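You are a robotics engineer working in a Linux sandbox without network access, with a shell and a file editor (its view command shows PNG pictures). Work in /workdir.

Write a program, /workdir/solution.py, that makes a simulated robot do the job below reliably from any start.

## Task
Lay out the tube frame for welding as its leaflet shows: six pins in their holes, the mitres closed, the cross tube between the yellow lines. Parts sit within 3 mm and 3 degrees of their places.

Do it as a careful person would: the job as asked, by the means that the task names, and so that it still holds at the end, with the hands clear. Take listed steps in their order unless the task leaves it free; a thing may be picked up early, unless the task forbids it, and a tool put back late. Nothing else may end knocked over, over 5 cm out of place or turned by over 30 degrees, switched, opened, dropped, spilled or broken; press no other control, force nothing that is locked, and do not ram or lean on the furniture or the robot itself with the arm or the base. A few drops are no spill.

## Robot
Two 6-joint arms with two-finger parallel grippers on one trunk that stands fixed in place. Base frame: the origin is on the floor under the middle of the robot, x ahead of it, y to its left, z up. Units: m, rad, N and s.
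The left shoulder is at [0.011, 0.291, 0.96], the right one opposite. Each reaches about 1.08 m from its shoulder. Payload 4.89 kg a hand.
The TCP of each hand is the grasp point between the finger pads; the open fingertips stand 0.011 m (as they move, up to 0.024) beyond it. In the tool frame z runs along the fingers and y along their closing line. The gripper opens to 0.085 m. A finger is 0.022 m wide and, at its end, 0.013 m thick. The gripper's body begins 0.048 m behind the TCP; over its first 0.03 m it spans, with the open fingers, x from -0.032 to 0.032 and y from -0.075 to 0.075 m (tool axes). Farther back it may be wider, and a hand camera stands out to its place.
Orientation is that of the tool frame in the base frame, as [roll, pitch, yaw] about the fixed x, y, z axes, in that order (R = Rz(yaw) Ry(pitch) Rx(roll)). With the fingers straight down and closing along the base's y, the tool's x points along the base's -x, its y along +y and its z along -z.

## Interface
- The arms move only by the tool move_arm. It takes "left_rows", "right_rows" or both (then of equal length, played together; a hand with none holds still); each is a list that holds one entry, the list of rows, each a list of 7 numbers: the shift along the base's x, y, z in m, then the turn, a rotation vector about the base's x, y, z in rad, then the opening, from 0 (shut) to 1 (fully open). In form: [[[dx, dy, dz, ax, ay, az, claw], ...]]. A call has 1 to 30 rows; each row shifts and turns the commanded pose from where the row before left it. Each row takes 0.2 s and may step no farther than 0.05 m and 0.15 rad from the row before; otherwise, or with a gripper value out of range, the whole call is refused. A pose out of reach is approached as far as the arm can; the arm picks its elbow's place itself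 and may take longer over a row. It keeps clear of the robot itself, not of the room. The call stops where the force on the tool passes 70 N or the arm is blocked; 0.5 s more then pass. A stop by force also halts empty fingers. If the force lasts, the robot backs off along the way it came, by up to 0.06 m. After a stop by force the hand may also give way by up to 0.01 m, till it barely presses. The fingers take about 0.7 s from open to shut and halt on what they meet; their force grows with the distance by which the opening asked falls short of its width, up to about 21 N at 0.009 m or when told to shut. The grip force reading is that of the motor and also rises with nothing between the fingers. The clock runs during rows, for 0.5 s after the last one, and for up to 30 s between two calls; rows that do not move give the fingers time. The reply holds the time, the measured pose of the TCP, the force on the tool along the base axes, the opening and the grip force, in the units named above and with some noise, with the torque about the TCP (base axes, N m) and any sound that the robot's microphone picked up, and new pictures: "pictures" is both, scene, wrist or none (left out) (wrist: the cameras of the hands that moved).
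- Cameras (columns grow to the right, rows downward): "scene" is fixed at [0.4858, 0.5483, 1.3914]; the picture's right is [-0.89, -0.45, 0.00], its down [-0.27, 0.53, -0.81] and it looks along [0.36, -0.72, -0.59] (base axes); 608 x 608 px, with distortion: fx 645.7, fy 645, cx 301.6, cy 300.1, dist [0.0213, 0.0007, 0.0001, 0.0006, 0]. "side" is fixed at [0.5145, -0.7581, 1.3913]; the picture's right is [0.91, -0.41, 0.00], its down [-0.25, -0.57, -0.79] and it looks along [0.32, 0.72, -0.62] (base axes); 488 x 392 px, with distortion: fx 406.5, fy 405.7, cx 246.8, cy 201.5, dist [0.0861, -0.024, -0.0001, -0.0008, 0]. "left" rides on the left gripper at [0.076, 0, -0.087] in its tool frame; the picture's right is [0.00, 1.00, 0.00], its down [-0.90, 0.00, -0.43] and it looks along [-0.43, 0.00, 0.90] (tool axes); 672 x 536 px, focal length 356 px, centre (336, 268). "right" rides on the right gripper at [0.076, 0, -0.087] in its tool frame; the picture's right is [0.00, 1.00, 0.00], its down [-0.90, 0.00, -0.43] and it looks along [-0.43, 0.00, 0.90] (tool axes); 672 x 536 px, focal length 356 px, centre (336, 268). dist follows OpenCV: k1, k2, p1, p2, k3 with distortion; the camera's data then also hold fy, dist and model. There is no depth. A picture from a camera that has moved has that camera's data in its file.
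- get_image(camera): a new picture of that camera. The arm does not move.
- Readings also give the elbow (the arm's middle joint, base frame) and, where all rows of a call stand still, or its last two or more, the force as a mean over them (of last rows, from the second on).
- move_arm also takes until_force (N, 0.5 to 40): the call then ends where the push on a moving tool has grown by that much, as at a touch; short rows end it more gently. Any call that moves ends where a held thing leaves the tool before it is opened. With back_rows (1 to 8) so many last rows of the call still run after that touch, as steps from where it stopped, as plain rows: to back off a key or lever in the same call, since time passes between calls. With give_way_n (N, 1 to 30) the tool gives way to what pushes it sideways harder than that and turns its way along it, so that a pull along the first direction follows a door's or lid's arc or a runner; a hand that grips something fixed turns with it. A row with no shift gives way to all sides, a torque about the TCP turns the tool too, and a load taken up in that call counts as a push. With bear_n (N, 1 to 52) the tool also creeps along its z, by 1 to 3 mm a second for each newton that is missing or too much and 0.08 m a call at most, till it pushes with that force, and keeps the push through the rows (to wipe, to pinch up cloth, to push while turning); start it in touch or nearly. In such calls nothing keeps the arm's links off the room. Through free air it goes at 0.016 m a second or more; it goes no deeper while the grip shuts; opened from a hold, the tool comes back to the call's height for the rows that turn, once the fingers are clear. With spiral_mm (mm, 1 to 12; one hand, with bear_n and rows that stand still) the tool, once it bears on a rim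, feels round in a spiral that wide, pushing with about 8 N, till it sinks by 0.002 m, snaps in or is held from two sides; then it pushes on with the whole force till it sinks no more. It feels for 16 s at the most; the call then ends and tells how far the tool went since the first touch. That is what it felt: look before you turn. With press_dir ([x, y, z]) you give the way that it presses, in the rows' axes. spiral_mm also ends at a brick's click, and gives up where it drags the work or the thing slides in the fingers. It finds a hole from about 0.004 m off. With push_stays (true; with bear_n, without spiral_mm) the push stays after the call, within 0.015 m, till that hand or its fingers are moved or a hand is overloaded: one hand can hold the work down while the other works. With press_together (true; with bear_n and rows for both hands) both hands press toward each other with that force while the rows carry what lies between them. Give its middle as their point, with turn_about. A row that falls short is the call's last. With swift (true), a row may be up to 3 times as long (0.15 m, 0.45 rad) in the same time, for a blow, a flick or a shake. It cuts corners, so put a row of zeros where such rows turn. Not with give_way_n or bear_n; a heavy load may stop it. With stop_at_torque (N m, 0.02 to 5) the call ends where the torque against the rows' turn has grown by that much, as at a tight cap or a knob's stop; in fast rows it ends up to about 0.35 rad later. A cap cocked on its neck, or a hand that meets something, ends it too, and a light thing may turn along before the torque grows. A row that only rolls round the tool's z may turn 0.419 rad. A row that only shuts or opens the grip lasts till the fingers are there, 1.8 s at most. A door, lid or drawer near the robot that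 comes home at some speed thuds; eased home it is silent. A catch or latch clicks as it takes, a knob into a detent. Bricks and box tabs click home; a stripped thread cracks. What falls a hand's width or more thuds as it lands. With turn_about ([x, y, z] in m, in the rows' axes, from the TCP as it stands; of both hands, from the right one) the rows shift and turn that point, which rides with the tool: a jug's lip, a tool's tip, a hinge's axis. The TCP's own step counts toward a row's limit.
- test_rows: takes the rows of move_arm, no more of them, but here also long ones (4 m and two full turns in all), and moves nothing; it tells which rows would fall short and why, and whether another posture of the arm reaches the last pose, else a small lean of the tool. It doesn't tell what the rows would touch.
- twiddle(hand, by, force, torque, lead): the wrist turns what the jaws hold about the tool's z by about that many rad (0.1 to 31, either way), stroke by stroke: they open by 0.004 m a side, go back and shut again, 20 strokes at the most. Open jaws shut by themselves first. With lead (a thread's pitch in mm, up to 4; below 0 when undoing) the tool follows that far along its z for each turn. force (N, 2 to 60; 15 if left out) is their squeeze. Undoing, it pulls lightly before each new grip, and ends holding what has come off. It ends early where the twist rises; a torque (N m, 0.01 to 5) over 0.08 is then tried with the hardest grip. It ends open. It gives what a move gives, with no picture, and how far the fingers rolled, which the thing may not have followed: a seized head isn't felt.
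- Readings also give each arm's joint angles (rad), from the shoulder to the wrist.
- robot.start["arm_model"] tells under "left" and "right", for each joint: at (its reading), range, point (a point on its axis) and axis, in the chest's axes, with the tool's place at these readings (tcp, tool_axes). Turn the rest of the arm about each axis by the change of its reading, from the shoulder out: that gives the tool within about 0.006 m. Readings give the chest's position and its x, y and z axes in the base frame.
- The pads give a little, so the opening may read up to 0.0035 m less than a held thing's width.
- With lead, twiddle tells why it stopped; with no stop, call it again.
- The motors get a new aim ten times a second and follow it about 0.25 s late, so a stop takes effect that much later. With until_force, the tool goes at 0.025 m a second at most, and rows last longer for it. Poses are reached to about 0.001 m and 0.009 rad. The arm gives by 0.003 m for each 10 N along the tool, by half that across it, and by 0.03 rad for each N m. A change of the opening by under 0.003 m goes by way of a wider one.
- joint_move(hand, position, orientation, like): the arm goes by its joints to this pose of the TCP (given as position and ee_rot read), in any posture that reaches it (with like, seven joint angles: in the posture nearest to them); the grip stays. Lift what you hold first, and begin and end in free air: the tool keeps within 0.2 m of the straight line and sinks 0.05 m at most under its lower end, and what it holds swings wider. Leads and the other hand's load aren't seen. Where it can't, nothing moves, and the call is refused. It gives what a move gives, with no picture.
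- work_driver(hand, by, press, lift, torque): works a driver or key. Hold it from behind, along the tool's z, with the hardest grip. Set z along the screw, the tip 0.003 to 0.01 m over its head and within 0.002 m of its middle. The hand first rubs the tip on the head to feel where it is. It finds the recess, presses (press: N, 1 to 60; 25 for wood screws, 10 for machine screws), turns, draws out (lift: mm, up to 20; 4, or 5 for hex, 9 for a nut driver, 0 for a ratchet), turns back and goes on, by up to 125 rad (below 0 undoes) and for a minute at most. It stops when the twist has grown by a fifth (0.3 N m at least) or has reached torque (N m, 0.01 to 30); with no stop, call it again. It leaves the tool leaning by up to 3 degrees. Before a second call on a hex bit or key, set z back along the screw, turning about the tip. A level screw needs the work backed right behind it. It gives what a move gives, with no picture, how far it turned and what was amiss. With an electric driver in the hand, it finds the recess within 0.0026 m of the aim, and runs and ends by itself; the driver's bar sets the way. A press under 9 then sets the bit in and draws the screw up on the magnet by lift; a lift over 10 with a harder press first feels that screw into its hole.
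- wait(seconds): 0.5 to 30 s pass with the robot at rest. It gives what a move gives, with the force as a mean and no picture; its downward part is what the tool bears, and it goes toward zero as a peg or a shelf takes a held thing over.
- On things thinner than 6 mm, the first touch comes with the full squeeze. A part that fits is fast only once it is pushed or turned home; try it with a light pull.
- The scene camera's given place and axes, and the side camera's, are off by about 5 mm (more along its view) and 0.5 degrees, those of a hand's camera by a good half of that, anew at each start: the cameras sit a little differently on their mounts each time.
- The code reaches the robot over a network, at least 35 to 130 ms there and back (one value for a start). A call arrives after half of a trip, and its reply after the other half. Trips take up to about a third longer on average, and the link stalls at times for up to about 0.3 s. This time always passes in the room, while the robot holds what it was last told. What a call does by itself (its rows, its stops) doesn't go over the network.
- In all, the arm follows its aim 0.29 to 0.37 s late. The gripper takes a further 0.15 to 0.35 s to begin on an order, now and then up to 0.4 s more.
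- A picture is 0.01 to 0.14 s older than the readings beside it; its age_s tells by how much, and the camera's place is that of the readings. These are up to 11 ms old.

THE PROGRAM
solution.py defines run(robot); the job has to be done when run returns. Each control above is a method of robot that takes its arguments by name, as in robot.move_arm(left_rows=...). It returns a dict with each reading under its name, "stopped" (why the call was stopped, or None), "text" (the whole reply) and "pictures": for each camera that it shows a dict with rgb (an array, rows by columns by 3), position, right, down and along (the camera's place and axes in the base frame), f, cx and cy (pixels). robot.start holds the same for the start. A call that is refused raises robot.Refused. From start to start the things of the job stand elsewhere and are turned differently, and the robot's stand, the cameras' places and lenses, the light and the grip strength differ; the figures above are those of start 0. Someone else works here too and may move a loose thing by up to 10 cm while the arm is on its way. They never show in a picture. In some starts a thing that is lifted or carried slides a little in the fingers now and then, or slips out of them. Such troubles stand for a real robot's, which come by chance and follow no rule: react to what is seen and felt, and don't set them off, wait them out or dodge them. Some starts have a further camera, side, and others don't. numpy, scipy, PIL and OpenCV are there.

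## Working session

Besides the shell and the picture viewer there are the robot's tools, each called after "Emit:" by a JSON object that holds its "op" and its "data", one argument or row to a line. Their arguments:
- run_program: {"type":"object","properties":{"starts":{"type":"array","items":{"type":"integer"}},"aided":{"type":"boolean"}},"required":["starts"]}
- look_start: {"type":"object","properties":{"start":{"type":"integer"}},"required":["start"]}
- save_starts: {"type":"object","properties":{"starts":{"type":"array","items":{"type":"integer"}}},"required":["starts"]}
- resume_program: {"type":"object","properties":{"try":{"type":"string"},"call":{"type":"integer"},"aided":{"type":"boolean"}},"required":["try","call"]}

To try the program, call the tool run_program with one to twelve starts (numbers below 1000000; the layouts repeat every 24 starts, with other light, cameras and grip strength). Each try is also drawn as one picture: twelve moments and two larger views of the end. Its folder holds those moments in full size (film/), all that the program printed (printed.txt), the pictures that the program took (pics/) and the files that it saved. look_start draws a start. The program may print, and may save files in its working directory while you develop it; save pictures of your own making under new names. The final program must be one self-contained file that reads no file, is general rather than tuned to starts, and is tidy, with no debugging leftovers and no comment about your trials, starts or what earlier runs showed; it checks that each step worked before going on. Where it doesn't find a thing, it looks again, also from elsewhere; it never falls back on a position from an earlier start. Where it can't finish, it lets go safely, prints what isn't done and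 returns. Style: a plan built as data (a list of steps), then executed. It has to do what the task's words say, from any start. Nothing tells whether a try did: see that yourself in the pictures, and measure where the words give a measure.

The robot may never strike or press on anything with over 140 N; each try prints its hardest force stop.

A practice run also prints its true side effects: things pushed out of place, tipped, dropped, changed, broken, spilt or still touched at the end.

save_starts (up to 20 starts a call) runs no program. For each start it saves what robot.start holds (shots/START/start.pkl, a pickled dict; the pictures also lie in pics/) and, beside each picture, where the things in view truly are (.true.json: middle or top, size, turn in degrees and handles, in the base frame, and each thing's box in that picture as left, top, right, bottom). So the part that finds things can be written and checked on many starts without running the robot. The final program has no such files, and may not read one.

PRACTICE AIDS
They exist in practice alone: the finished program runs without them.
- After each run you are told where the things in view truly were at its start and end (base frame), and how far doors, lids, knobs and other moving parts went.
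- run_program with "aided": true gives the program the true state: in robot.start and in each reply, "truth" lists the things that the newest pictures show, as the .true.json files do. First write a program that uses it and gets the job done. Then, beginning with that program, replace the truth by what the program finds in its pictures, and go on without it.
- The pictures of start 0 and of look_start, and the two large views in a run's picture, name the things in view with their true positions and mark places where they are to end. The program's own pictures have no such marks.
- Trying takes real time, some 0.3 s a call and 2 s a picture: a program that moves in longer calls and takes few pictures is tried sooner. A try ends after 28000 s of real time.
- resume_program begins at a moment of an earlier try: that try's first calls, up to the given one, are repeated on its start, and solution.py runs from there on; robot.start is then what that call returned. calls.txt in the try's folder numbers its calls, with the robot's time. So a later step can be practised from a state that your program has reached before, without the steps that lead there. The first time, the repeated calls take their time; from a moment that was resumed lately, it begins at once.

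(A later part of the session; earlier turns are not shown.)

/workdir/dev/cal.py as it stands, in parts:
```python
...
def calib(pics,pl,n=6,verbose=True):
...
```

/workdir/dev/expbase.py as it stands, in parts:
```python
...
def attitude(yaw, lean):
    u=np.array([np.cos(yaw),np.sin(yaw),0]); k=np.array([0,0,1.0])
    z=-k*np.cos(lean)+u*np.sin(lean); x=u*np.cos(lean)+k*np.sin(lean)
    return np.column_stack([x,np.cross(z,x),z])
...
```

Emit:
{"op": "run_program", "data": {
  "starts": [1,2,4,6,8,9,11,12,13,15,17,21],
  "aided": true
}}

```text
start 1: the program ran to its end; ended at 28 s after 9 calls; force stops 0; side effects: none; picture: runs/007_start1/film.png
truly, at the start (base frame, m): locating pin middle [0.916, -0.255, 0.77], turned -87.0 degrees; locating pin middle [0.919, -0.309, 0.77], turned -87.0 degrees; locating pin middle [0.922, -0.363, 0.77], turned -87.0 degrees; locating pin middle [0.925, -0.417, 0.77], turned -87.0 degrees; locating pin middle [0.928, -0.471, 0.77], turned -87.0 degrees; locating pin middle [0.931, -0.524, 0.77], turned -87.0 degrees; long mitred tube middle [0.726, -0.223, 0.75], turned -175.0 degrees; short mitred tube middle [0.708, -0.299, 0.75], turned 168.0 degrees; short mitred tube middle [0.745, -0.422, 0.75], turned -3.0 degrees; long mitred tube middle [0.756, -0.516, 0.75], turned -167.0 degrees; cross tube middle [0.77, -0.372, 0.75], turned -1.0 degrees; new roll middle [0.766, 0.305, 0.758], turned -90.0 degrees
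truly, at the end (base frame, m): locating pin middle [0.916, -0.255, 0.77], turned -87.0 degrees; locating pin middle [0.919, -0.309, 0.77], turned -87.0 degrees; locating pin middle [0.922, -0.363, 0.77], turned -87.0 degrees; locating pin middle [0.925, -0.417, 0.77], turned -87.0 degrees; locating pin middle [0.928, -0.471, 0.77], turned -87.0 degrees; locating pin middle [0.931, -0.524, 0.77], turned -87.0 degrees; long mitred tube middle [0.726, -0.223, 0.75], turned -175.0 degrees; short mitred tube middle [0.708, -0.299, 0.75], turned 168.0 degrees; short mitred tube middle [0.745, -0.422, 0.75], turned -3.0 degrees; long mitred tube middle [0.756, -0.516, 0.75], turned -167.0 degrees; cross tube middle [0.77, -0.372, 0.75], turned -1.0 degrees; black pin block middle [0.924, -0.39, 0.753], turned -87.0 degrees; leaflet middle [1.115, -0.195, 0.873], turned -94.0 degrees

start 2: the program ran to its end; ended at 27 s after 9 calls; force stops 0; side effects: none; picture: runs/007_start2/film.png
truly, at the start (base frame, m): locating pin middle [0.904, -0.154, 0.77], turned -82.0 degrees; locating pin middle [0.911, -0.208, 0.77], turned -82.0 degrees; locating pin middle [0.919, -0.261, 0.77], turned -82.0 degrees; locating pin middle [0.926, -0.315, 0.77], turned -82.0 degrees; locating pin middle [0.933, -0.368, 0.77], turned -82.0 degrees; locating pin middle [0.941, -0.422, 0.77], turned -82.0 degrees; long mitred tube middle [0.752, -0.149, 0.75], turned 168.0 degrees; short mitred tube middle [0.718, -0.215, 0.75], turned -180.0 degrees; short mitred tube middle [0.714, -0.34, 0.75], turned -3.0 degrees; long mitred tube middle [0.736, -0.41, 0.75], turned 13.0 degrees; cross tube middle [0.736, -0.283, 0.75], turned -12.0 degrees
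truly, at the end (base frame, m): locating pin middle [0.904, -0.154, 0.77], turned -82.0 degrees; locating pin middle [0.911, -0.208, 0.77], turned -82.0 degrees; locating pin middle [0.919, -0.261, 0.77], turned -82.0 degrees; locating pin middle [0.926, -0.315, 0.77], turned -82.0 degrees; locating pin middle [0.933, -0.368, 0.77], turned -82.0 degrees; locating pin middle [0.941, -0.422, 0.77], turned -82.0 degrees; long mitred tube middle [0.752, -0.149, 0.75], turned 168.0 degrees; short mitred tube middle [0.718, -0.215, 0.75], turned -180.0 degrees; short mitred tube middle [0.714, -0.34, 0.75], turned -3.0 degrees; long mitred tube middle [0.736, -0.41, 0.75], turned 13.0 degrees; cross tube middle [0.736, -0.283, 0.75], turned -12.0 degrees; black pin block middle [0.922, -0.288, 0.753], turned -82.0 degrees; leaflet middle [1.13, -0.134, 0.873], turned -90.0 degrees

start 4: the program ran to its end; ended at 29 s after 9 calls; force stops 0; side effects: none; picture: runs/007_start4/film.png
truly, at the start (base frame, m): locating pin middle [0.938, -0.154, 0.77], turned -85.0 degrees; locating pin middle [0.942, -0.208, 0.77], turned -85.0 degrees; locating pin middle [0.947, -0.262, 0.77], turned -85.0 degrees; locating pin middle [0.951, -0.315, 0.77], turned -85.0 degrees; locating pin middle [0.956, -0.369, 0.77], turned -85.0 degrees; locating pin middle [0.96, -0.423, 0.77], turned -85.0 degrees; long mitred tube middle [0.716, -0.145, 0.75], turned -174.0 degrees; short mitred tube middle [0.715, -0.204, 0.75], turned 172.0 degrees; short mitred tube middle [0.81, -0.358, 0.75], turned 22.0 degrees; long mitred tube middle [0.73, -0.437, 0.75], turned 1.0 degrees; cross tube middle [0.679, -0.268, 0.75], turned 4.0 degrees; new roll middle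 [0.766, 0.405, 0.758], turned -90.0 degrees
truly, at the end (base frame, m): locating pin middle [0.938, -0.154, 0.77], turned -85.0 degrees; locating pin middle [0.942, -0.208, 0.77], turned -85.0 degrees; locating pin middle [0.947, -0.262, 0.77], turned -85.0 degrees; locating pin middle [0.951, -0.315, 0.77], turned -85.0 degrees; locating pin middle [0.956, -0.369, 0.77], turned -85.0 degrees; locating pin middle [0.96, -0.423, 0.77], turned -85.0 degrees; long mitred tube middle [0.716, -0.145, 0.75], turned -174.0 degrees; short mitred tube middle [0.715, -0.204, 0.75], turned 172.0 degrees; short mitred tube middle [0.81, -0.358, 0.75], turned 22.0 degrees; long mitred tube middle [0.73, -0.437, 0.75], turned 1.0 degrees; cross tube middle [0.679, -0.268, 0.75], turned 4.0 degrees; black pin block middle [0.949, -0.288, 0.753], turned -85.0 degrees; leaflet middle [1.121, 0.056, 0.873], turned -92.0 degrees

start 6: the program ran to its end; ended at 28 s after 9 calls; force stops 0; side effects: none; picture: runs/007_start6/film.png
truly, at the start (base frame, m): locating pin middle [0.973, -0.079, 0.77], turned -101.0 degrees; locating pin middle [0.962, -0.132, 0.77], turned -101.0 degrees; locating pin middle [0.951, -0.185, 0.77], turned -101.0 degrees; locating pin middle [0.941, -0.238, 0.77], turned -101.0 degrees; locating pin middle [0.93, -0.291, 0.77], turned -101.0 degrees; locating pin middle [0.92, -0.344, 0.77], turned -101.0 degrees; long mitred tube middle [0.757, -0.129, 0.75], turned -174.0 degrees; short mitred tube middle [0.739, -0.192, 0.75], turned 172.0 degrees; short mitred tube middle [0.764, -0.326, 0.75], turned -1.0 degrees; long mitred tube middle [0.72, -0.372, 0.75], turned -2.0 degrees; cross tube middle [0.781,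 -0.251, 0.75], turned 8.0 degrees
truly, at the end (base frame, m): locating pin middle [0.973, -0.079, 0.77], turned -101.0 degrees; locating pin middle [0.962, -0.132, 0.77], turned -101.0 degrees; locating pin middle [0.951, -0.185, 0.77], turned -101.0 degrees; locating pin middle [0.941, -0.238, 0.77], turned -101.0 degrees; locating pin middle [0.93, -0.291, 0.77], turned -101.0 degrees; locating pin middle [0.92, -0.344, 0.77], turned -101.0 degrees; long mitred tube middle [0.757, -0.129, 0.75], turned -174.0 degrees; short mitred tube middle [0.739, -0.192, 0.75], turned 172.0 degrees; short mitred tube middle [0.764, -0.326, 0.75], turned -1.0 degrees; long mitred tube middle [0.72, -0.372, 0.75], turned -2.0 degrees; cross tube middle [0.781, -0.251, 0.75], turned 8.0 degrees; black pin block middle [0.946, -0.212, 0.753], turned -101.0 degrees; leaflet middle [1.122, 0.056, 0.873], turned -89.0 degrees

start 8: the program ran to its end; ended at 29 s after 9 calls; force stops 0; side effects: none; picture: runs/007_start8/film.png
truly, at the start (base frame, m): locating pin middle [0.97, -0.141, 0.77], turned -98.0 degrees; locating pin middle [0.962, -0.194, 0.77], turned -98.0 degrees; locating pin middle [0.954, -0.248, 0.77], turned -98.0 degrees; locating pin middle [0.947, -0.301, 0.77], turned -98.0 degrees; locating pin middle [0.939, -0.355, 0.77], turned -98.0 degrees; locating pin middle [0.932, -0.408, 0.77], turned -98.0 degrees; long mitred tube middle [0.77, -0.167, 0.75], turned -178.0 degrees; short mitred tube middle [0.774, -0.12, 0.75], turned 175.0 degrees; short mitred tube middle [0.786, -0.346, 0.75], turned 168.0 degrees; long mitred tube middle [0.72, -0.427, 0.75], turned 6.0 degrees; cross tube middle [0.786, -0.238, 0.75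], turned 20.0 degrees; new roll middle [0.766, 0.405, 0.758], turned -90.0 degrees; black pin block middle [0.951, -0.274, 0.753], turned -98.0 degrees
truly, at the end (base frame, m): locating pin middle [0.97, -0.141, 0.77], turned -98.0 degrees; locating pin middle [0.962, -0.194, 0.77], turned -98.0 degrees; locating pin middle [0.954, -0.248, 0.77], turned -98.0 degrees; locating pin middle [0.947, -0.301, 0.77], turned -98.0 degrees; locating pin middle [0.939, -0.355, 0.77], turned -98.0 degrees; locating pin middle [0.932, -0.408, 0.77], turned -98.0 degrees; long mitred tube middle [0.77, -0.167, 0.75], turned -178.0 degrees; short mitred tube middle [0.774, -0.12, 0.75], turned 175.0 degrees; short mitred tube middle [0.786, -0.346, 0.75], turned 168.0 degrees; long mitred tube middle [0.72, -0.427, 0.75], turned 6.0 degrees; cross tube middle [0.786, -0.238, 0.75], turned 20.0 degrees; black pin block middle [0.951, -0.274, 0.753], turned -98.0 degrees; leaflet middle [1.136, -0.108, 0.873], turned -83.0 degrees

start 9: the program ran to its end; ended at 27 s after 9 calls; force stops 0; side effects: none; picture: runs/007_start9/film.png
truly, at the start (base frame, m): locating pin middle [0.96, -0.117, 0.77], turned -102.0 degrees; locating pin middle [0.949, -0.17, 0.77], turned -102.0 degrees; locating pin middle [0.938, -0.223, 0.77], turned -102.0 degrees; locating pin middle [0.927, -0.275, 0.77], turned -102.0 degrees; locating pin middle [0.917, -0.328, 0.77], turned -102.0 degrees; locating pin middle [0.906, -0.381, 0.77], turned -102.0 degrees; long mitred tube middle [0.72, -0.101, 0.75], turned -178.0 degrees; short mitred tube middle [0.711, -0.194, 0.75], turned 160.0 degrees; short mitred tube middle [0.774, -0.325, 0.75], turned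 -12.0 degrees; long mitred tube middle [0.735, -0.399, 0.75], turned -10.0 degrees; cross tube middle [0.768, -0.26, 0.75], turned -2.0 degrees
truly, at the end (base frame, m): locating pin middle [0.96, -0.117, 0.77], turned -102.0 degrees; locating pin middle [0.949, -0.17, 0.77], turned -102.0 degrees; locating pin middle [0.938, -0.223, 0.77], turned -102.0 degrees; locating pin middle [0.927, -0.275, 0.77], turned -102.0 degrees; locating pin middle [0.917, -0.328, 0.77], turned -102.0 degrees; locating pin middle [0.906, -0.381, 0.77], turned -102.0 degrees; long mitred tube middle [0.72, -0.101, 0.75], turned -178.0 degrees; short mitred tube middle [0.711, -0.194, 0.75], turned 160.0 degrees; short mitred tube middle [0.774, -0.325, 0.75], turned -12.0 degrees; long mitred tube middle [0.735, -0.399, 0.75], turned -10.0 degrees; cross tube middle [0.768, -0.26, 0.75], turned -2.0 degrees; black pin block middle [0.933, -0.249, 0.753], turned -102.0 degrees; leaflet middle [1.145, 0.02, 0.873], turned -92.0 degrees

start 11: the program ran to its end; ended at 28 s after 9 calls; force stops 0; side effects: none; picture: runs/007_start11/film.png
truly, at the start (base frame, m): locating pin middle [0.934, -0.205, 0.77], turned -96.0 degrees; locating pin middle [0.928, -0.258, 0.77], turned -96.0 degrees; locating pin middle [0.922, -0.312, 0.77], turned -96.0 degrees; locating pin middle [0.916, -0.366, 0.77], turned -96.0 degrees; locating pin middle [0.911, -0.42, 0.77], turned -96.0 degrees; locating pin middle [0.905, -0.473, 0.77], turned -96.0 degrees; long mitred tube middle [0.748, -0.189, 0.75], turned 173.0 degrees; short mitred tube middle [0.752, -0.263, 0.75], turned -167.0 degrees; short mitred tube middle [0.716, -0.378, 0.75], turned -3.0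 degrees; long mitred tube middle [0.733, -0.453, 0.75], turned 12.0 degrees; cross tube middle [0.759, -0.319, 0.75], turned 1.0 degrees; new roll middle [0.766, 0.355, 0.758], turned -90.0 degrees; roll board middle [0.801, 0.355, 0.75], turned -90.0 degrees; new roll middle [0.846, 0.355, 0.758], turned -90.0 degrees
truly, at the end (base frame, m): locating pin middle [0.934, -0.205, 0.77], turned -96.0 degrees; locating pin middle [0.928, -0.258, 0.77], turned -96.0 degrees; locating pin middle [0.922, -0.312, 0.77], turned -96.0 degrees; locating pin middle [0.916, -0.366, 0.77], turned -96.0 degrees; locating pin middle [0.911, -0.42, 0.77], turned -96.0 degrees; locating pin middle [0.905, -0.473, 0.77], turned -96.0 degrees; long mitred tube middle [0.748, -0.189, 0.75], turned 173.0 degrees; short mitred tube middle [0.752, -0.263, 0.75], turned -167.0 degrees; short mitred tube middle [0.716, -0.378, 0.75], turned -3.0 degrees; long mitred tube middle [0.733, -0.453, 0.75], turned 12.0 degrees; cross tube middle [0.759, -0.319, 0.75], turned 1.0 degrees; black pin block middle [0.919, -0.339, 0.753], turned -96.0 degrees; leaflet middle [1.131, -0.129, 0.873], turned -96.0 degrees

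start 12: the program ran to its end; ended at 28 s after 9 calls; force stops 0; side effects: none; picture: runs/007_start12/film.png
truly, at the start (base frame, m): locating pin middle [0.971, -0.104, 0.77], turned -101.0 degrees; locating pin middle [0.961, -0.157, 0.77], turned -101.0 degrees; locating pin middle [0.95, -0.21, 0.77], turned -101.0 degrees; locating pin middle [0.94, -0.263, 0.77], turned -101.0 degrees; locating pin middle [0.93, -0.316, 0.77], turned -101.0 degrees; locating pin middle [0.919, -0.369, 0.77], turned -101.0 degrees; long mitred tube middle [0.723, -0.256, 0.75], turned 173.0 degrees; short mitred tube middle [0.747, -0.325, 0.75], turned -173.0 degrees; short mitred tube middle [0.786, -0.44, 0.75], turned 1.0 degrees; long mitred tube middle [0.792, -0.51, 0.75], turned -14.0 degrees; cross tube middle [0.716, -0.392, 0.75], turned 5.0 degrees; new roll middle [0.766, 0.305, 0.758], turned -90.0 degrees; roll board middle [0.801, 0.305, 0.75], turned -90.0 degrees; new roll middle [0.846, 0.305, 0.758], turned -90.0 degrees
truly, at the end (base frame, m): locating pin middle [0.971, -0.104, 0.77], turned -101.0 degrees; locating pin middle [0.961, -0.157, 0.77], turned -101.0 degrees; locating pin middle [0.95, -0.21, 0.77], turned -101.0 degrees; locating pin middle [0.94, -0.263, 0.77], turned -101.0 degrees; locating pin middle [0.93, -0.316, 0.77], turned -101.0 degrees; locating pin middle [0.919, -0.369, 0.77], turned -101.0 degrees; long mitred tube middle [0.723, -0.256, 0.75], turned 173.0 degrees; short mitred tube middle [0.747, -0.325, 0.75], turned -173.0 degrees; short mitred tube middle [0.786, -0.44, 0.75], turned 1.0 degrees; long mitred tube middle [0.792, -0.51, 0.75], turned -14.0 degrees; cross tube middle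 [0.716, -0.392, 0.75], turned 5.0 degrees; black pin block middle [0.945, -0.236, 0.753], turned -101.0 degrees; leaflet middle [1.127, -0.075, 0.873], turned -93.0 degrees

start 13: the program ran to its end; ended at 28 s after 9 calls; force stops 0; side effects: none; picture: runs/007_start13/film.png
truly, at the start (base frame, m): locating pin middle [0.936, -0.125, 0.77], turned -89.0 degrees; locating pin middle [0.938, -0.179, 0.77], turned -89.0 degrees; locating pin middle [0.939, -0.233, 0.77], turned -89.0 degrees; locating pin middle [0.941, -0.287, 0.77], turned -89.0 degrees; locating pin middle [0.942, -0.341, 0.77], turned -89.0 degrees; locating pin middle [0.943, -0.395, 0.77], turned -89.0 degrees; long mitred tube middle [0.746, -0.125, 0.75], turned -170.0 degrees; short mitred tube middle [0.772, -0.197, 0.75], turned -176.0 degrees; short mitred tube middle [0.751, -0.323, 0.75], turned -9.0 degrees; long mitred tube middle [0.778, -0.386, 0.75], turned -5.0 degrees; cross tube middle [0.735, -0.266, 0.75], turned -5.0 degrees
truly, at the end (base frame, m): locating pin middle [0.936, -0.125, 0.77], turned -89.0 degrees; locating pin middle [0.938, -0.179, 0.77], turned -89.0 degrees; locating pin middle [0.939, -0.233, 0.77], turned -89.0 degrees; locating pin middle [0.941, -0.287, 0.77], turned -89.0 degrees; locating pin middle [0.942, -0.341, 0.77], turned -89.0 degrees; locating pin middle [0.943, -0.395, 0.77], turned -89.0 degrees; long mitred tube middle [0.746, -0.125, 0.75], turned -170.0 degrees; short mitred tube middle [0.772, -0.197, 0.75], turned -176.0 degrees; short mitred tube middle [0.751, -0.323, 0.75], turned -9.0 degrees; long mitred tube middle [0.778, -0.386, 0.75], turned -5.0 degrees; cross tube middle [0.735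, -0.266, 0.75], turned -5.0 degrees; black pin block middle [0.94, -0.26, 0.753], turned -89.0 degrees; leaflet middle [1.087, -0.138, 0.873], turned -88.0 degrees

start 15: the program ran to its end; ended at 29 s after 9 calls; force stops 0; side effects: none; picture: runs/007_start15/film.png
truly, at the start (base frame, m): locating pin middle [0.974, -0.13, 0.77], turned -100.0 degrees; locating pin middle [0.965, -0.184, 0.77], turned -100.0 degrees; locating pin middle [0.955, -0.237, 0.77], turned -100.0 degrees; locating pin middle [0.946, -0.29, 0.77], turned -100.0 degrees; locating pin middle [0.937, -0.343, 0.77], turned -100.0 degrees; locating pin middle [0.928, -0.396, 0.77], turned -100.0 degrees; long mitred tube middle [0.724, -0.12, 0.75], turned -174.0 degrees; short mitred tube middle [0.762, -0.208, 0.75], turned -14.0 degrees; short mitred tube middle [0.715, -0.333, 0.75], turned -1.0 degrees; long mitred tube middle [0.747, -0.388, 0.75], turned -2.0 degrees; cross tube middle [0.808, -0.285, 0.75], turned 4.0 degrees; new roll middle [0.766, 0.405, 0.758], turned -90.0 degrees; roll board middle [0.801, 0.405, 0.75], turned -90.0 degrees
truly, at the end (base frame, m): locating pin middle [0.974, -0.13, 0.77], turned -100.0 degrees; locating pin middle [0.965, -0.184, 0.77], turned -100.0 degrees; locating pin middle [0.955, -0.237, 0.77], turned -100.0 degrees; locating pin middle [0.946, -0.29, 0.77], turned -100.0 degrees; locating pin middle [0.937, -0.343, 0.77], turned -100.0 degrees; locating pin middle [0.928, -0.396, 0.77], turned -100.0 degrees; long mitred tube middle [0.724, -0.12, 0.75], turned -174.0 degrees; short mitred tube middle [0.762, -0.208, 0.75], turned -14.0 degrees; short mitred tube middle [0.715, -0.333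, 0.75], turned -1.0 degrees; long mitred tube middle [0.747, -0.388, 0.75], turned -2.0 degrees; cross tube middle [0.808, -0.285, 0.75], turned 4.0 degrees; black pin block middle [0.951, -0.263, 0.753], turned -100.0 degrees

start 17: the program ran to its end; ended at 28 s after 9 calls; force stops 0; side effects: none; picture: runs/007_start17/film.png
truly, at the start (base frame, m): locating pin middle [0.925, -0.133, 0.77], turned -79.0 degrees; locating pin middle [0.935, -0.186, 0.77], turned -79.0 degrees; locating pin middle [0.945, -0.239, 0.77], turned -79.0 degrees; locating pin middle [0.955, -0.292, 0.77], turned -79.0 degrees; locating pin middle [0.966, -0.345, 0.77], turned -79.0 degrees; locating pin middle [0.976, -0.398, 0.77], turned -79.0 degrees; long mitred tube middle [0.747, -0.139, 0.75], turned 169.0 degrees; short mitred tube middle [0.768, -0.203, 0.75], turned 178.0 degrees; short mitred tube middle [0.757, -0.319, 0.75], turned 2.0 degrees; long mitred tube middle [0.771, -0.371, 0.75], turned 2.0 degrees; cross tube middle [0.755, -0.252, 0.75], turned 175.0 degrees; new roll middle [0.766, 0.405, 0.758], turned -90.0 degrees; black pin block middle [0.95, -0.265, 0.753], turned -79.0 degrees; roll board middle [0.801, 0.405, 0.75], turned -90.0 degrees; new roll middle [0.846, 0.405, 0.758], turned -90.0 degrees
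truly, at the end (base frame, m): locating pin middle [0.925, -0.133, 0.77], turned -79.0 degrees; locating pin middle [0.935, -0.186, 0.77], turned -79.0 degrees; locating pin middle [0.945, -0.239, 0.77], turned -79.0 degrees; locating pin middle [0.955, -0.292, 0.77], turned -79.0 degrees; locating pin middle [0.966, -0.345, 0.77], turned -79.0 degrees; locating pin middle [0.976, -0.398, 0.77], turned -79.0 degrees; long mitred tube middle [0.747, -0.139, 0.75], turned 169.0 degrees; short mitred tube middle [0.768, -0.203, 0.75], turned 178.0 degrees; short mitred tube middle [0.757, -0.319, 0.75], turned 2.0 degrees; long mitred tube middle [0.771, -0.371, 0.75], turned 2.0 degrees; cross tube middle [0.755, -0.252, 0.75], turned 175.0 degrees; black pin block middle [0.95, -0.265, 0.753], turned -79.0 degrees; leaflet middle [1.141, -0.051, 0.873], turned -84.0 degrees

start 21: the program ran to its end; ended at 28 s after 9 calls; force stops 0; side effects: none; picture: runs/007_start21/film.png
truly, at the start (base frame, m): locating pin middle [0.967, -0.134, 0.77], turned -94.0 degrees; locating pin middle [0.963, -0.188, 0.77], turned -94.0 degrees; locating pin middle [0.959, -0.242, 0.77], turned -94.0 degrees; locating pin middle [0.955, -0.296, 0.77], turned -94.0 degrees; locating pin middle [0.951, -0.35, 0.77], turned -94.0 degrees; locating pin middle [0.947, -0.404, 0.77], turned -94.0 degrees; long mitred tube middle [0.734, -0.118, 0.75], turned 178.0 degrees; short mitred tube middle [0.824, -0.209, 0.75], turned 160.0 degrees; short mitred tube middle [0.692, -0.361, 0.75], turned 4.0 degrees; long mitred tube middle [0.723, -0.419, 0.75], turned 4.0 degrees; cross tube middle [0.732, -0.3, 0.75], turned -17.0 degrees
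truly, at the end (base frame, m): locating pin middle [0.967, -0.134, 0.77], turned -94.0 degrees; locating pin middle [0.963, -0.188, 0.77], turned -94.0 degrees; locating pin middle [0.959, -0.242, 0.77], turned -94.0 degrees; locating pin middle [0.955, -0.296, 0.77], turned -94.0 degrees; locating pin middle [0.951, -0.35, 0.77], turned -94.0 degrees; locating pin middle [0.947, -0.404, 0.77], turned -94.0 degrees; long mitred tube middle [0.734, -0.118, 0.75], turned 178.0 degrees; short mitred tube middle [0.824, -0.209, 0.75], turned 160.0 degrees; short mitred tube middle [0.692, -0.361, 0.75], turned 4.0 degrees; long mitred tube middle [0.723, -0.419, 0.75], turned 4.0 degrees; cross tube middle [0.732, -0.3, 0.75], turned -17.0 degrees; black pin block middle [0.957, -0.269, 0.753], turned -94.0 degrees; leaflet middle [1.117, 0.057, 0.873], turned -91.0 degrees
```

```bash
cd /workdir
python3 - <<'E'
import pickle,cv2,numpy as np,glob
ims=[]
for s in (1,4,9,12,15,21):
    log=pickle.load(open(f'runs/007_start{s}/log.pkl','rb'))
    for t,r in log:
        if t in ('s0','s1','s2'): ims.append(r['pictures']['right']['rgb'][:,:,::-1])
M=np.vstack([np.hstack(ims[k:k+3]) for k in range(0,18,3)])
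cv2.imwrite('dev/a.png',cv2.resize(M,None,fx=0.6,fy=0.6,interpolation=cv2.INTER_AREA))
E
cat > dev/t1.py <<'E'
from cal import *
for s,y in ((1,-.015),(4,.085),(9,.085),(12,-.015),(15,.085),(21,.085)):
    log=dict(pickle.load(open(f'runs/007_start{s}/log.pkl','rb')))
    pl,m=calib([log[t]['pictures']['right'] for t in ('c0','c1','c2','c3')],np.array([.786,y,.782,0]),verbose=False)
    print(s,pl.round(5),(m[:3]*1000).round(2),np.degrees(m[3:]).round(2))
E
python3 dev/t1.py
```

```text
1 [ 0.78586 -0.01406  0.78185 -0.00541] [ 0.57 -1.36  6.8 ] [ 0.08 -0.16  0.07]
4 [ 0.78682  0.08514  0.78094 -0.00972] [ 2.51 -0.54 -1.18] [-0.23 -0.15  0.36]
9 [0.78569 0.08449 0.7826  0.00211] [-1.04  2.69  2.51] [-0.33  0.48 -0.32]
12 [ 0.78492 -0.01497  0.78193 -0.00603] [-1.89 -0.33  0.61] [0.1  0.19 0.42]
15 [ 0.7862   0.08393  0.78149 -0.00755] [-3.4   0.29  2.35] [ 0.17 -0.18  0.32]
21 [ 0.78675  0.08541  0.78228 -0.00992] [ 4.28 -0.5   0.31] [-0.02 -0.13  0.44]
```

View /workdir/dev/a.png

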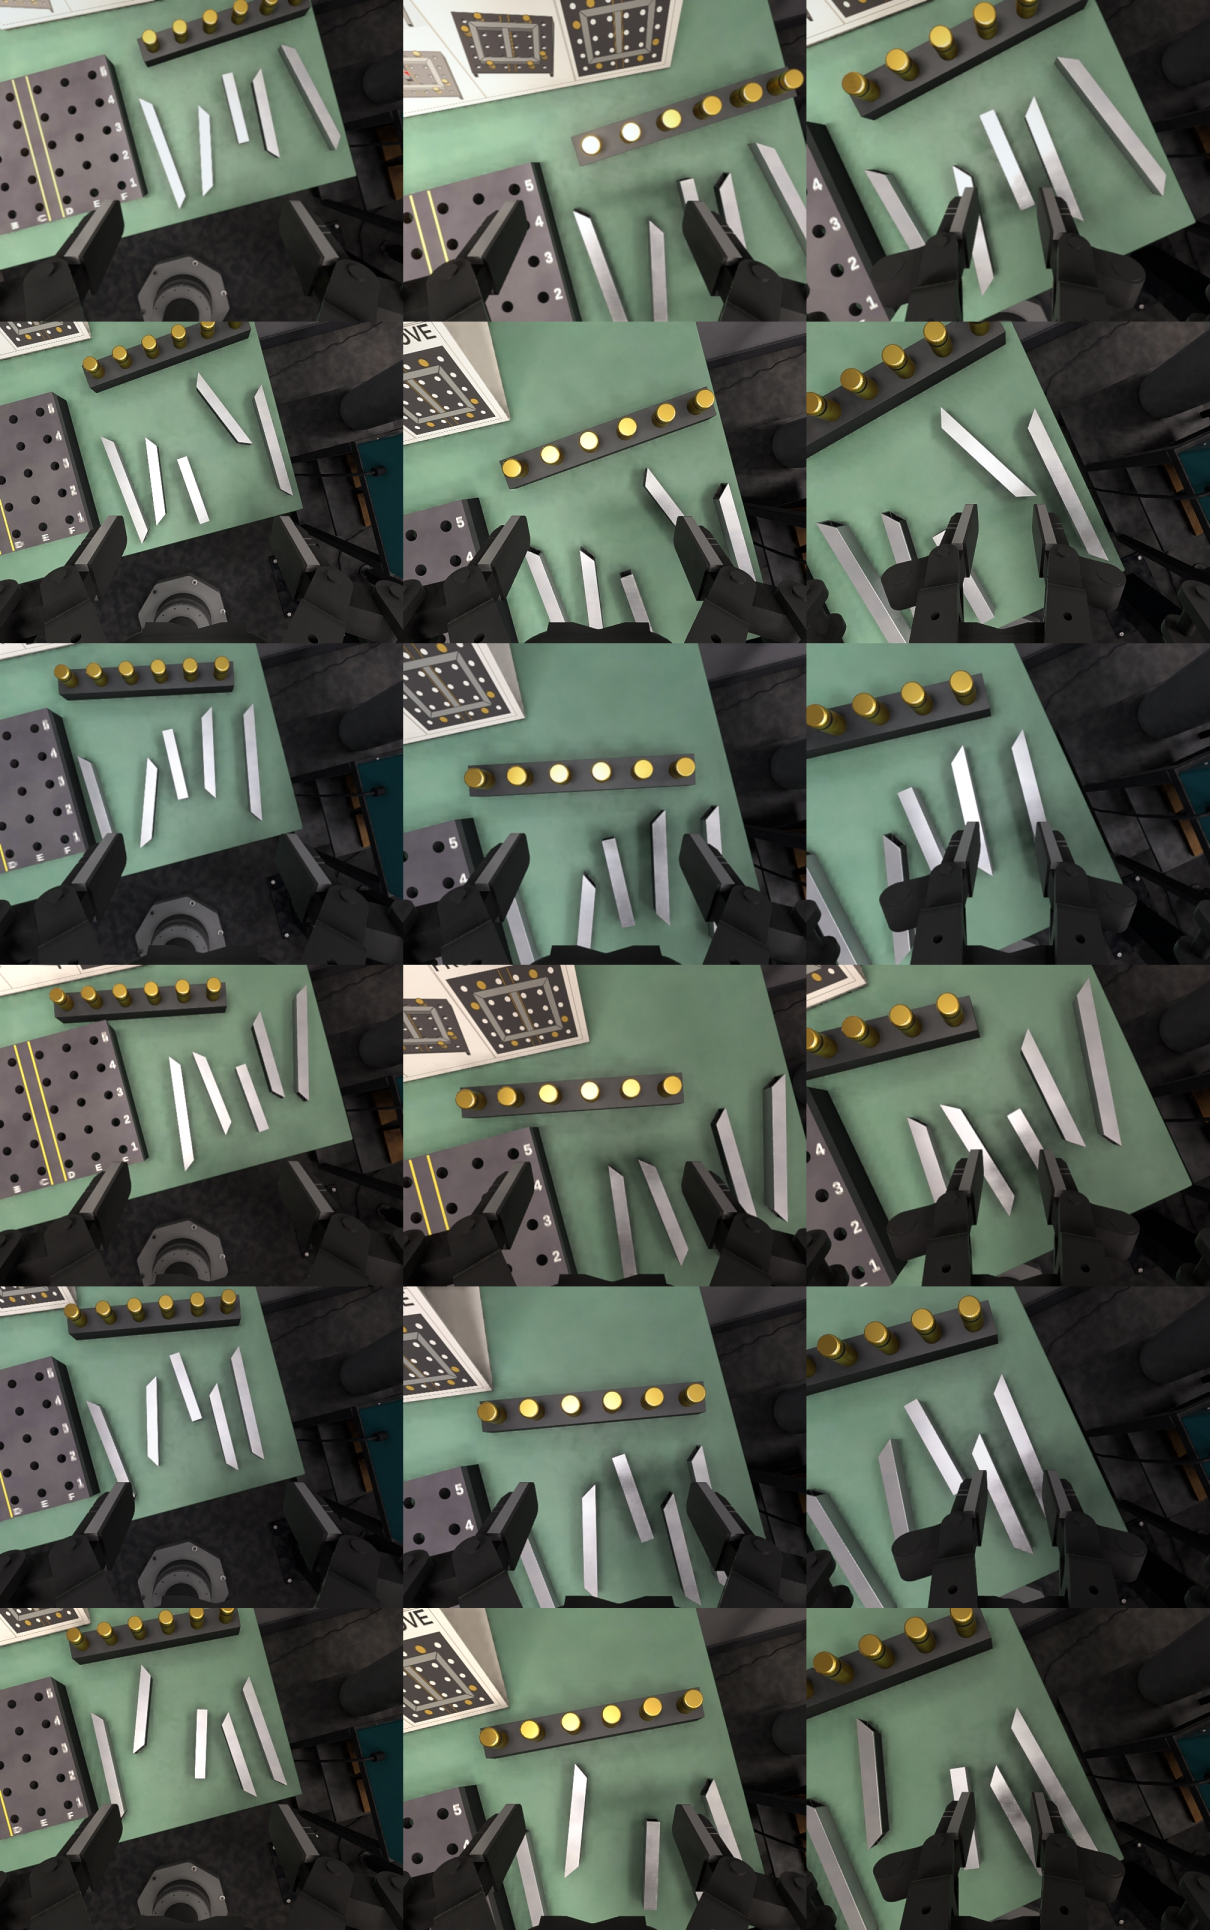

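```bash
cd /workdir; cat > dev/t1.py <<'E'
from cal import *
np.set_printoptions(suppress=True,linewidth=160)
for s,y in ((1,-.015),(4,.085),(21,.085)):
    log=dict(pickle.load(open(f'runs/007_start{s}/log.pkl','rb')))
    print(s)
    calib([log[t]['pictures']['right'] for t in ('c0','c1','c2','c3','s0','s1')],np.array([.786,y,.782,0]))
    calib([log[t]['pictures']['right'] for t in ('c0','c1','c2','c3','s0','s1')],np.array([.786,y,.782,0]),10)
E
python3 dev/t1.py
```

```text
1
plate [ 0.78607 -0.01402  0.78231  0.00061] mount [-0.05 -1.43  6.46] [ 0.04  -0.02  -0.265] [] rms 0.177 rad 0.007747162422562827
   27 [0.13 0.03] [0.11 0.11]
   21 [-0.14 -0.04] [0.27 0.15]
   21 [-0.05 -0.03] [0.19 0.17]
   28 [-0.05 -0.01] [0.17 0.14]
   18 [ 0.15 -0.02] [0.11 0.08]
   8 [-0.03  0.13] [0.14 0.1 ]
plate [ 0.78606 -0.01403  0.7823   0.00068] mount [-0.23 -1.41  5.66] [ 0.068 -0.134 -0.266] [ 0.0036 -1.0831 -0.1601 -0.0002] rms 0.115 rad 0.007749638960850141
   26 [0.03 0.02] [0.09 0.1 ]
   21 [-0.02 -0.05] [0.14 0.13]
   21 [-0.04 -0.01] [0.16 0.13]
   28 [ 0.02 -0.  ] [0.07 0.11]
   17 [ 0.02 -0.02] [0.1  0.06]
   8 [-0.07  0.09] [0.13 0.06]
4
plate [ 0.78621  0.08518  0.78167 -0.0005 ] mount [ 2.34 -0.52 -2.03] [-0.263 -0.13  -0.163] [] rms 0.233 rad 0.008017353382998887
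   29 [0.51 0.11] [0.09 0.08]
   25 [-0.22 -0.02] [0.07 0.1 ]
   23 [ 0.04 -0.15] [0.08 0.04]
   27 [-0. -0.] [0.14 0.09]
   12 [-0.23  0.07] [0.14 0.07]
   4 [-0.1   0.44] [0.09 0.03]
plate [ 0.78618  0.0852   0.78201 -0.00055] mount [ 1.49 -0.81 -1.21] [-0.125 -0.135 -0.139] [-0.0043 -1.3497 -1.4352 -0.0018] rms 0.119 rad 0.008017744305626698
   29 [0.09 0.05] [0.11 0.13]
   25 [-0.06  0.01] [0.11 0.05]
   23 [ 0.03 -0.09] [0.07 0.07]
   27 [-0.01  0.01] [0.11 0.08]
   12 [-0.09 -0.03] [0.1  0.13]
   4 [-0.08  0.29] [0.09 0.04]
21
plate [ 0.78607  0.08544  0.78307 -0.00007] mount [ 3.99 -0.42 -0.62] [-0.038 -0.071 -0.121] [] rms 0.225 rad 0.007970346699217947
   29 [0.42 0.1 ] [0.1  0.08]
   20 [-0.36 -0.09] [0.18 0.16]
   23 [-0.01 -0.07] [0.05 0.06]
   27 [0.02 0.01] [0.09 0.05]
   12 [-0.27  0.07] [0.09 0.07]
   3 [0.23 0.09] [0.02 0.02]
plate [ 0.78608  0.08547  0.78324 -0.00013] mount [ 3.15 -0.68  0.58] [ 0.08  -0.096 -0.093] [-0.0055 -1.4372 -1.2165 -0.0003] rms 0.098 rad 0.007968815839202642
   29 [0.07 0.03] [0.1  0.09]
   20 [-0.06 -0.04] [0.07 0.09]
   23 [-0.02 -0.01] [0.08 0.05]
   27 [0.01 0.02] [0.08 0.1 ]
   12 [-0.08  0.01] [0.07 0.12]
   3 [ 0.2  -0.02] [0.02 0.03]
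```

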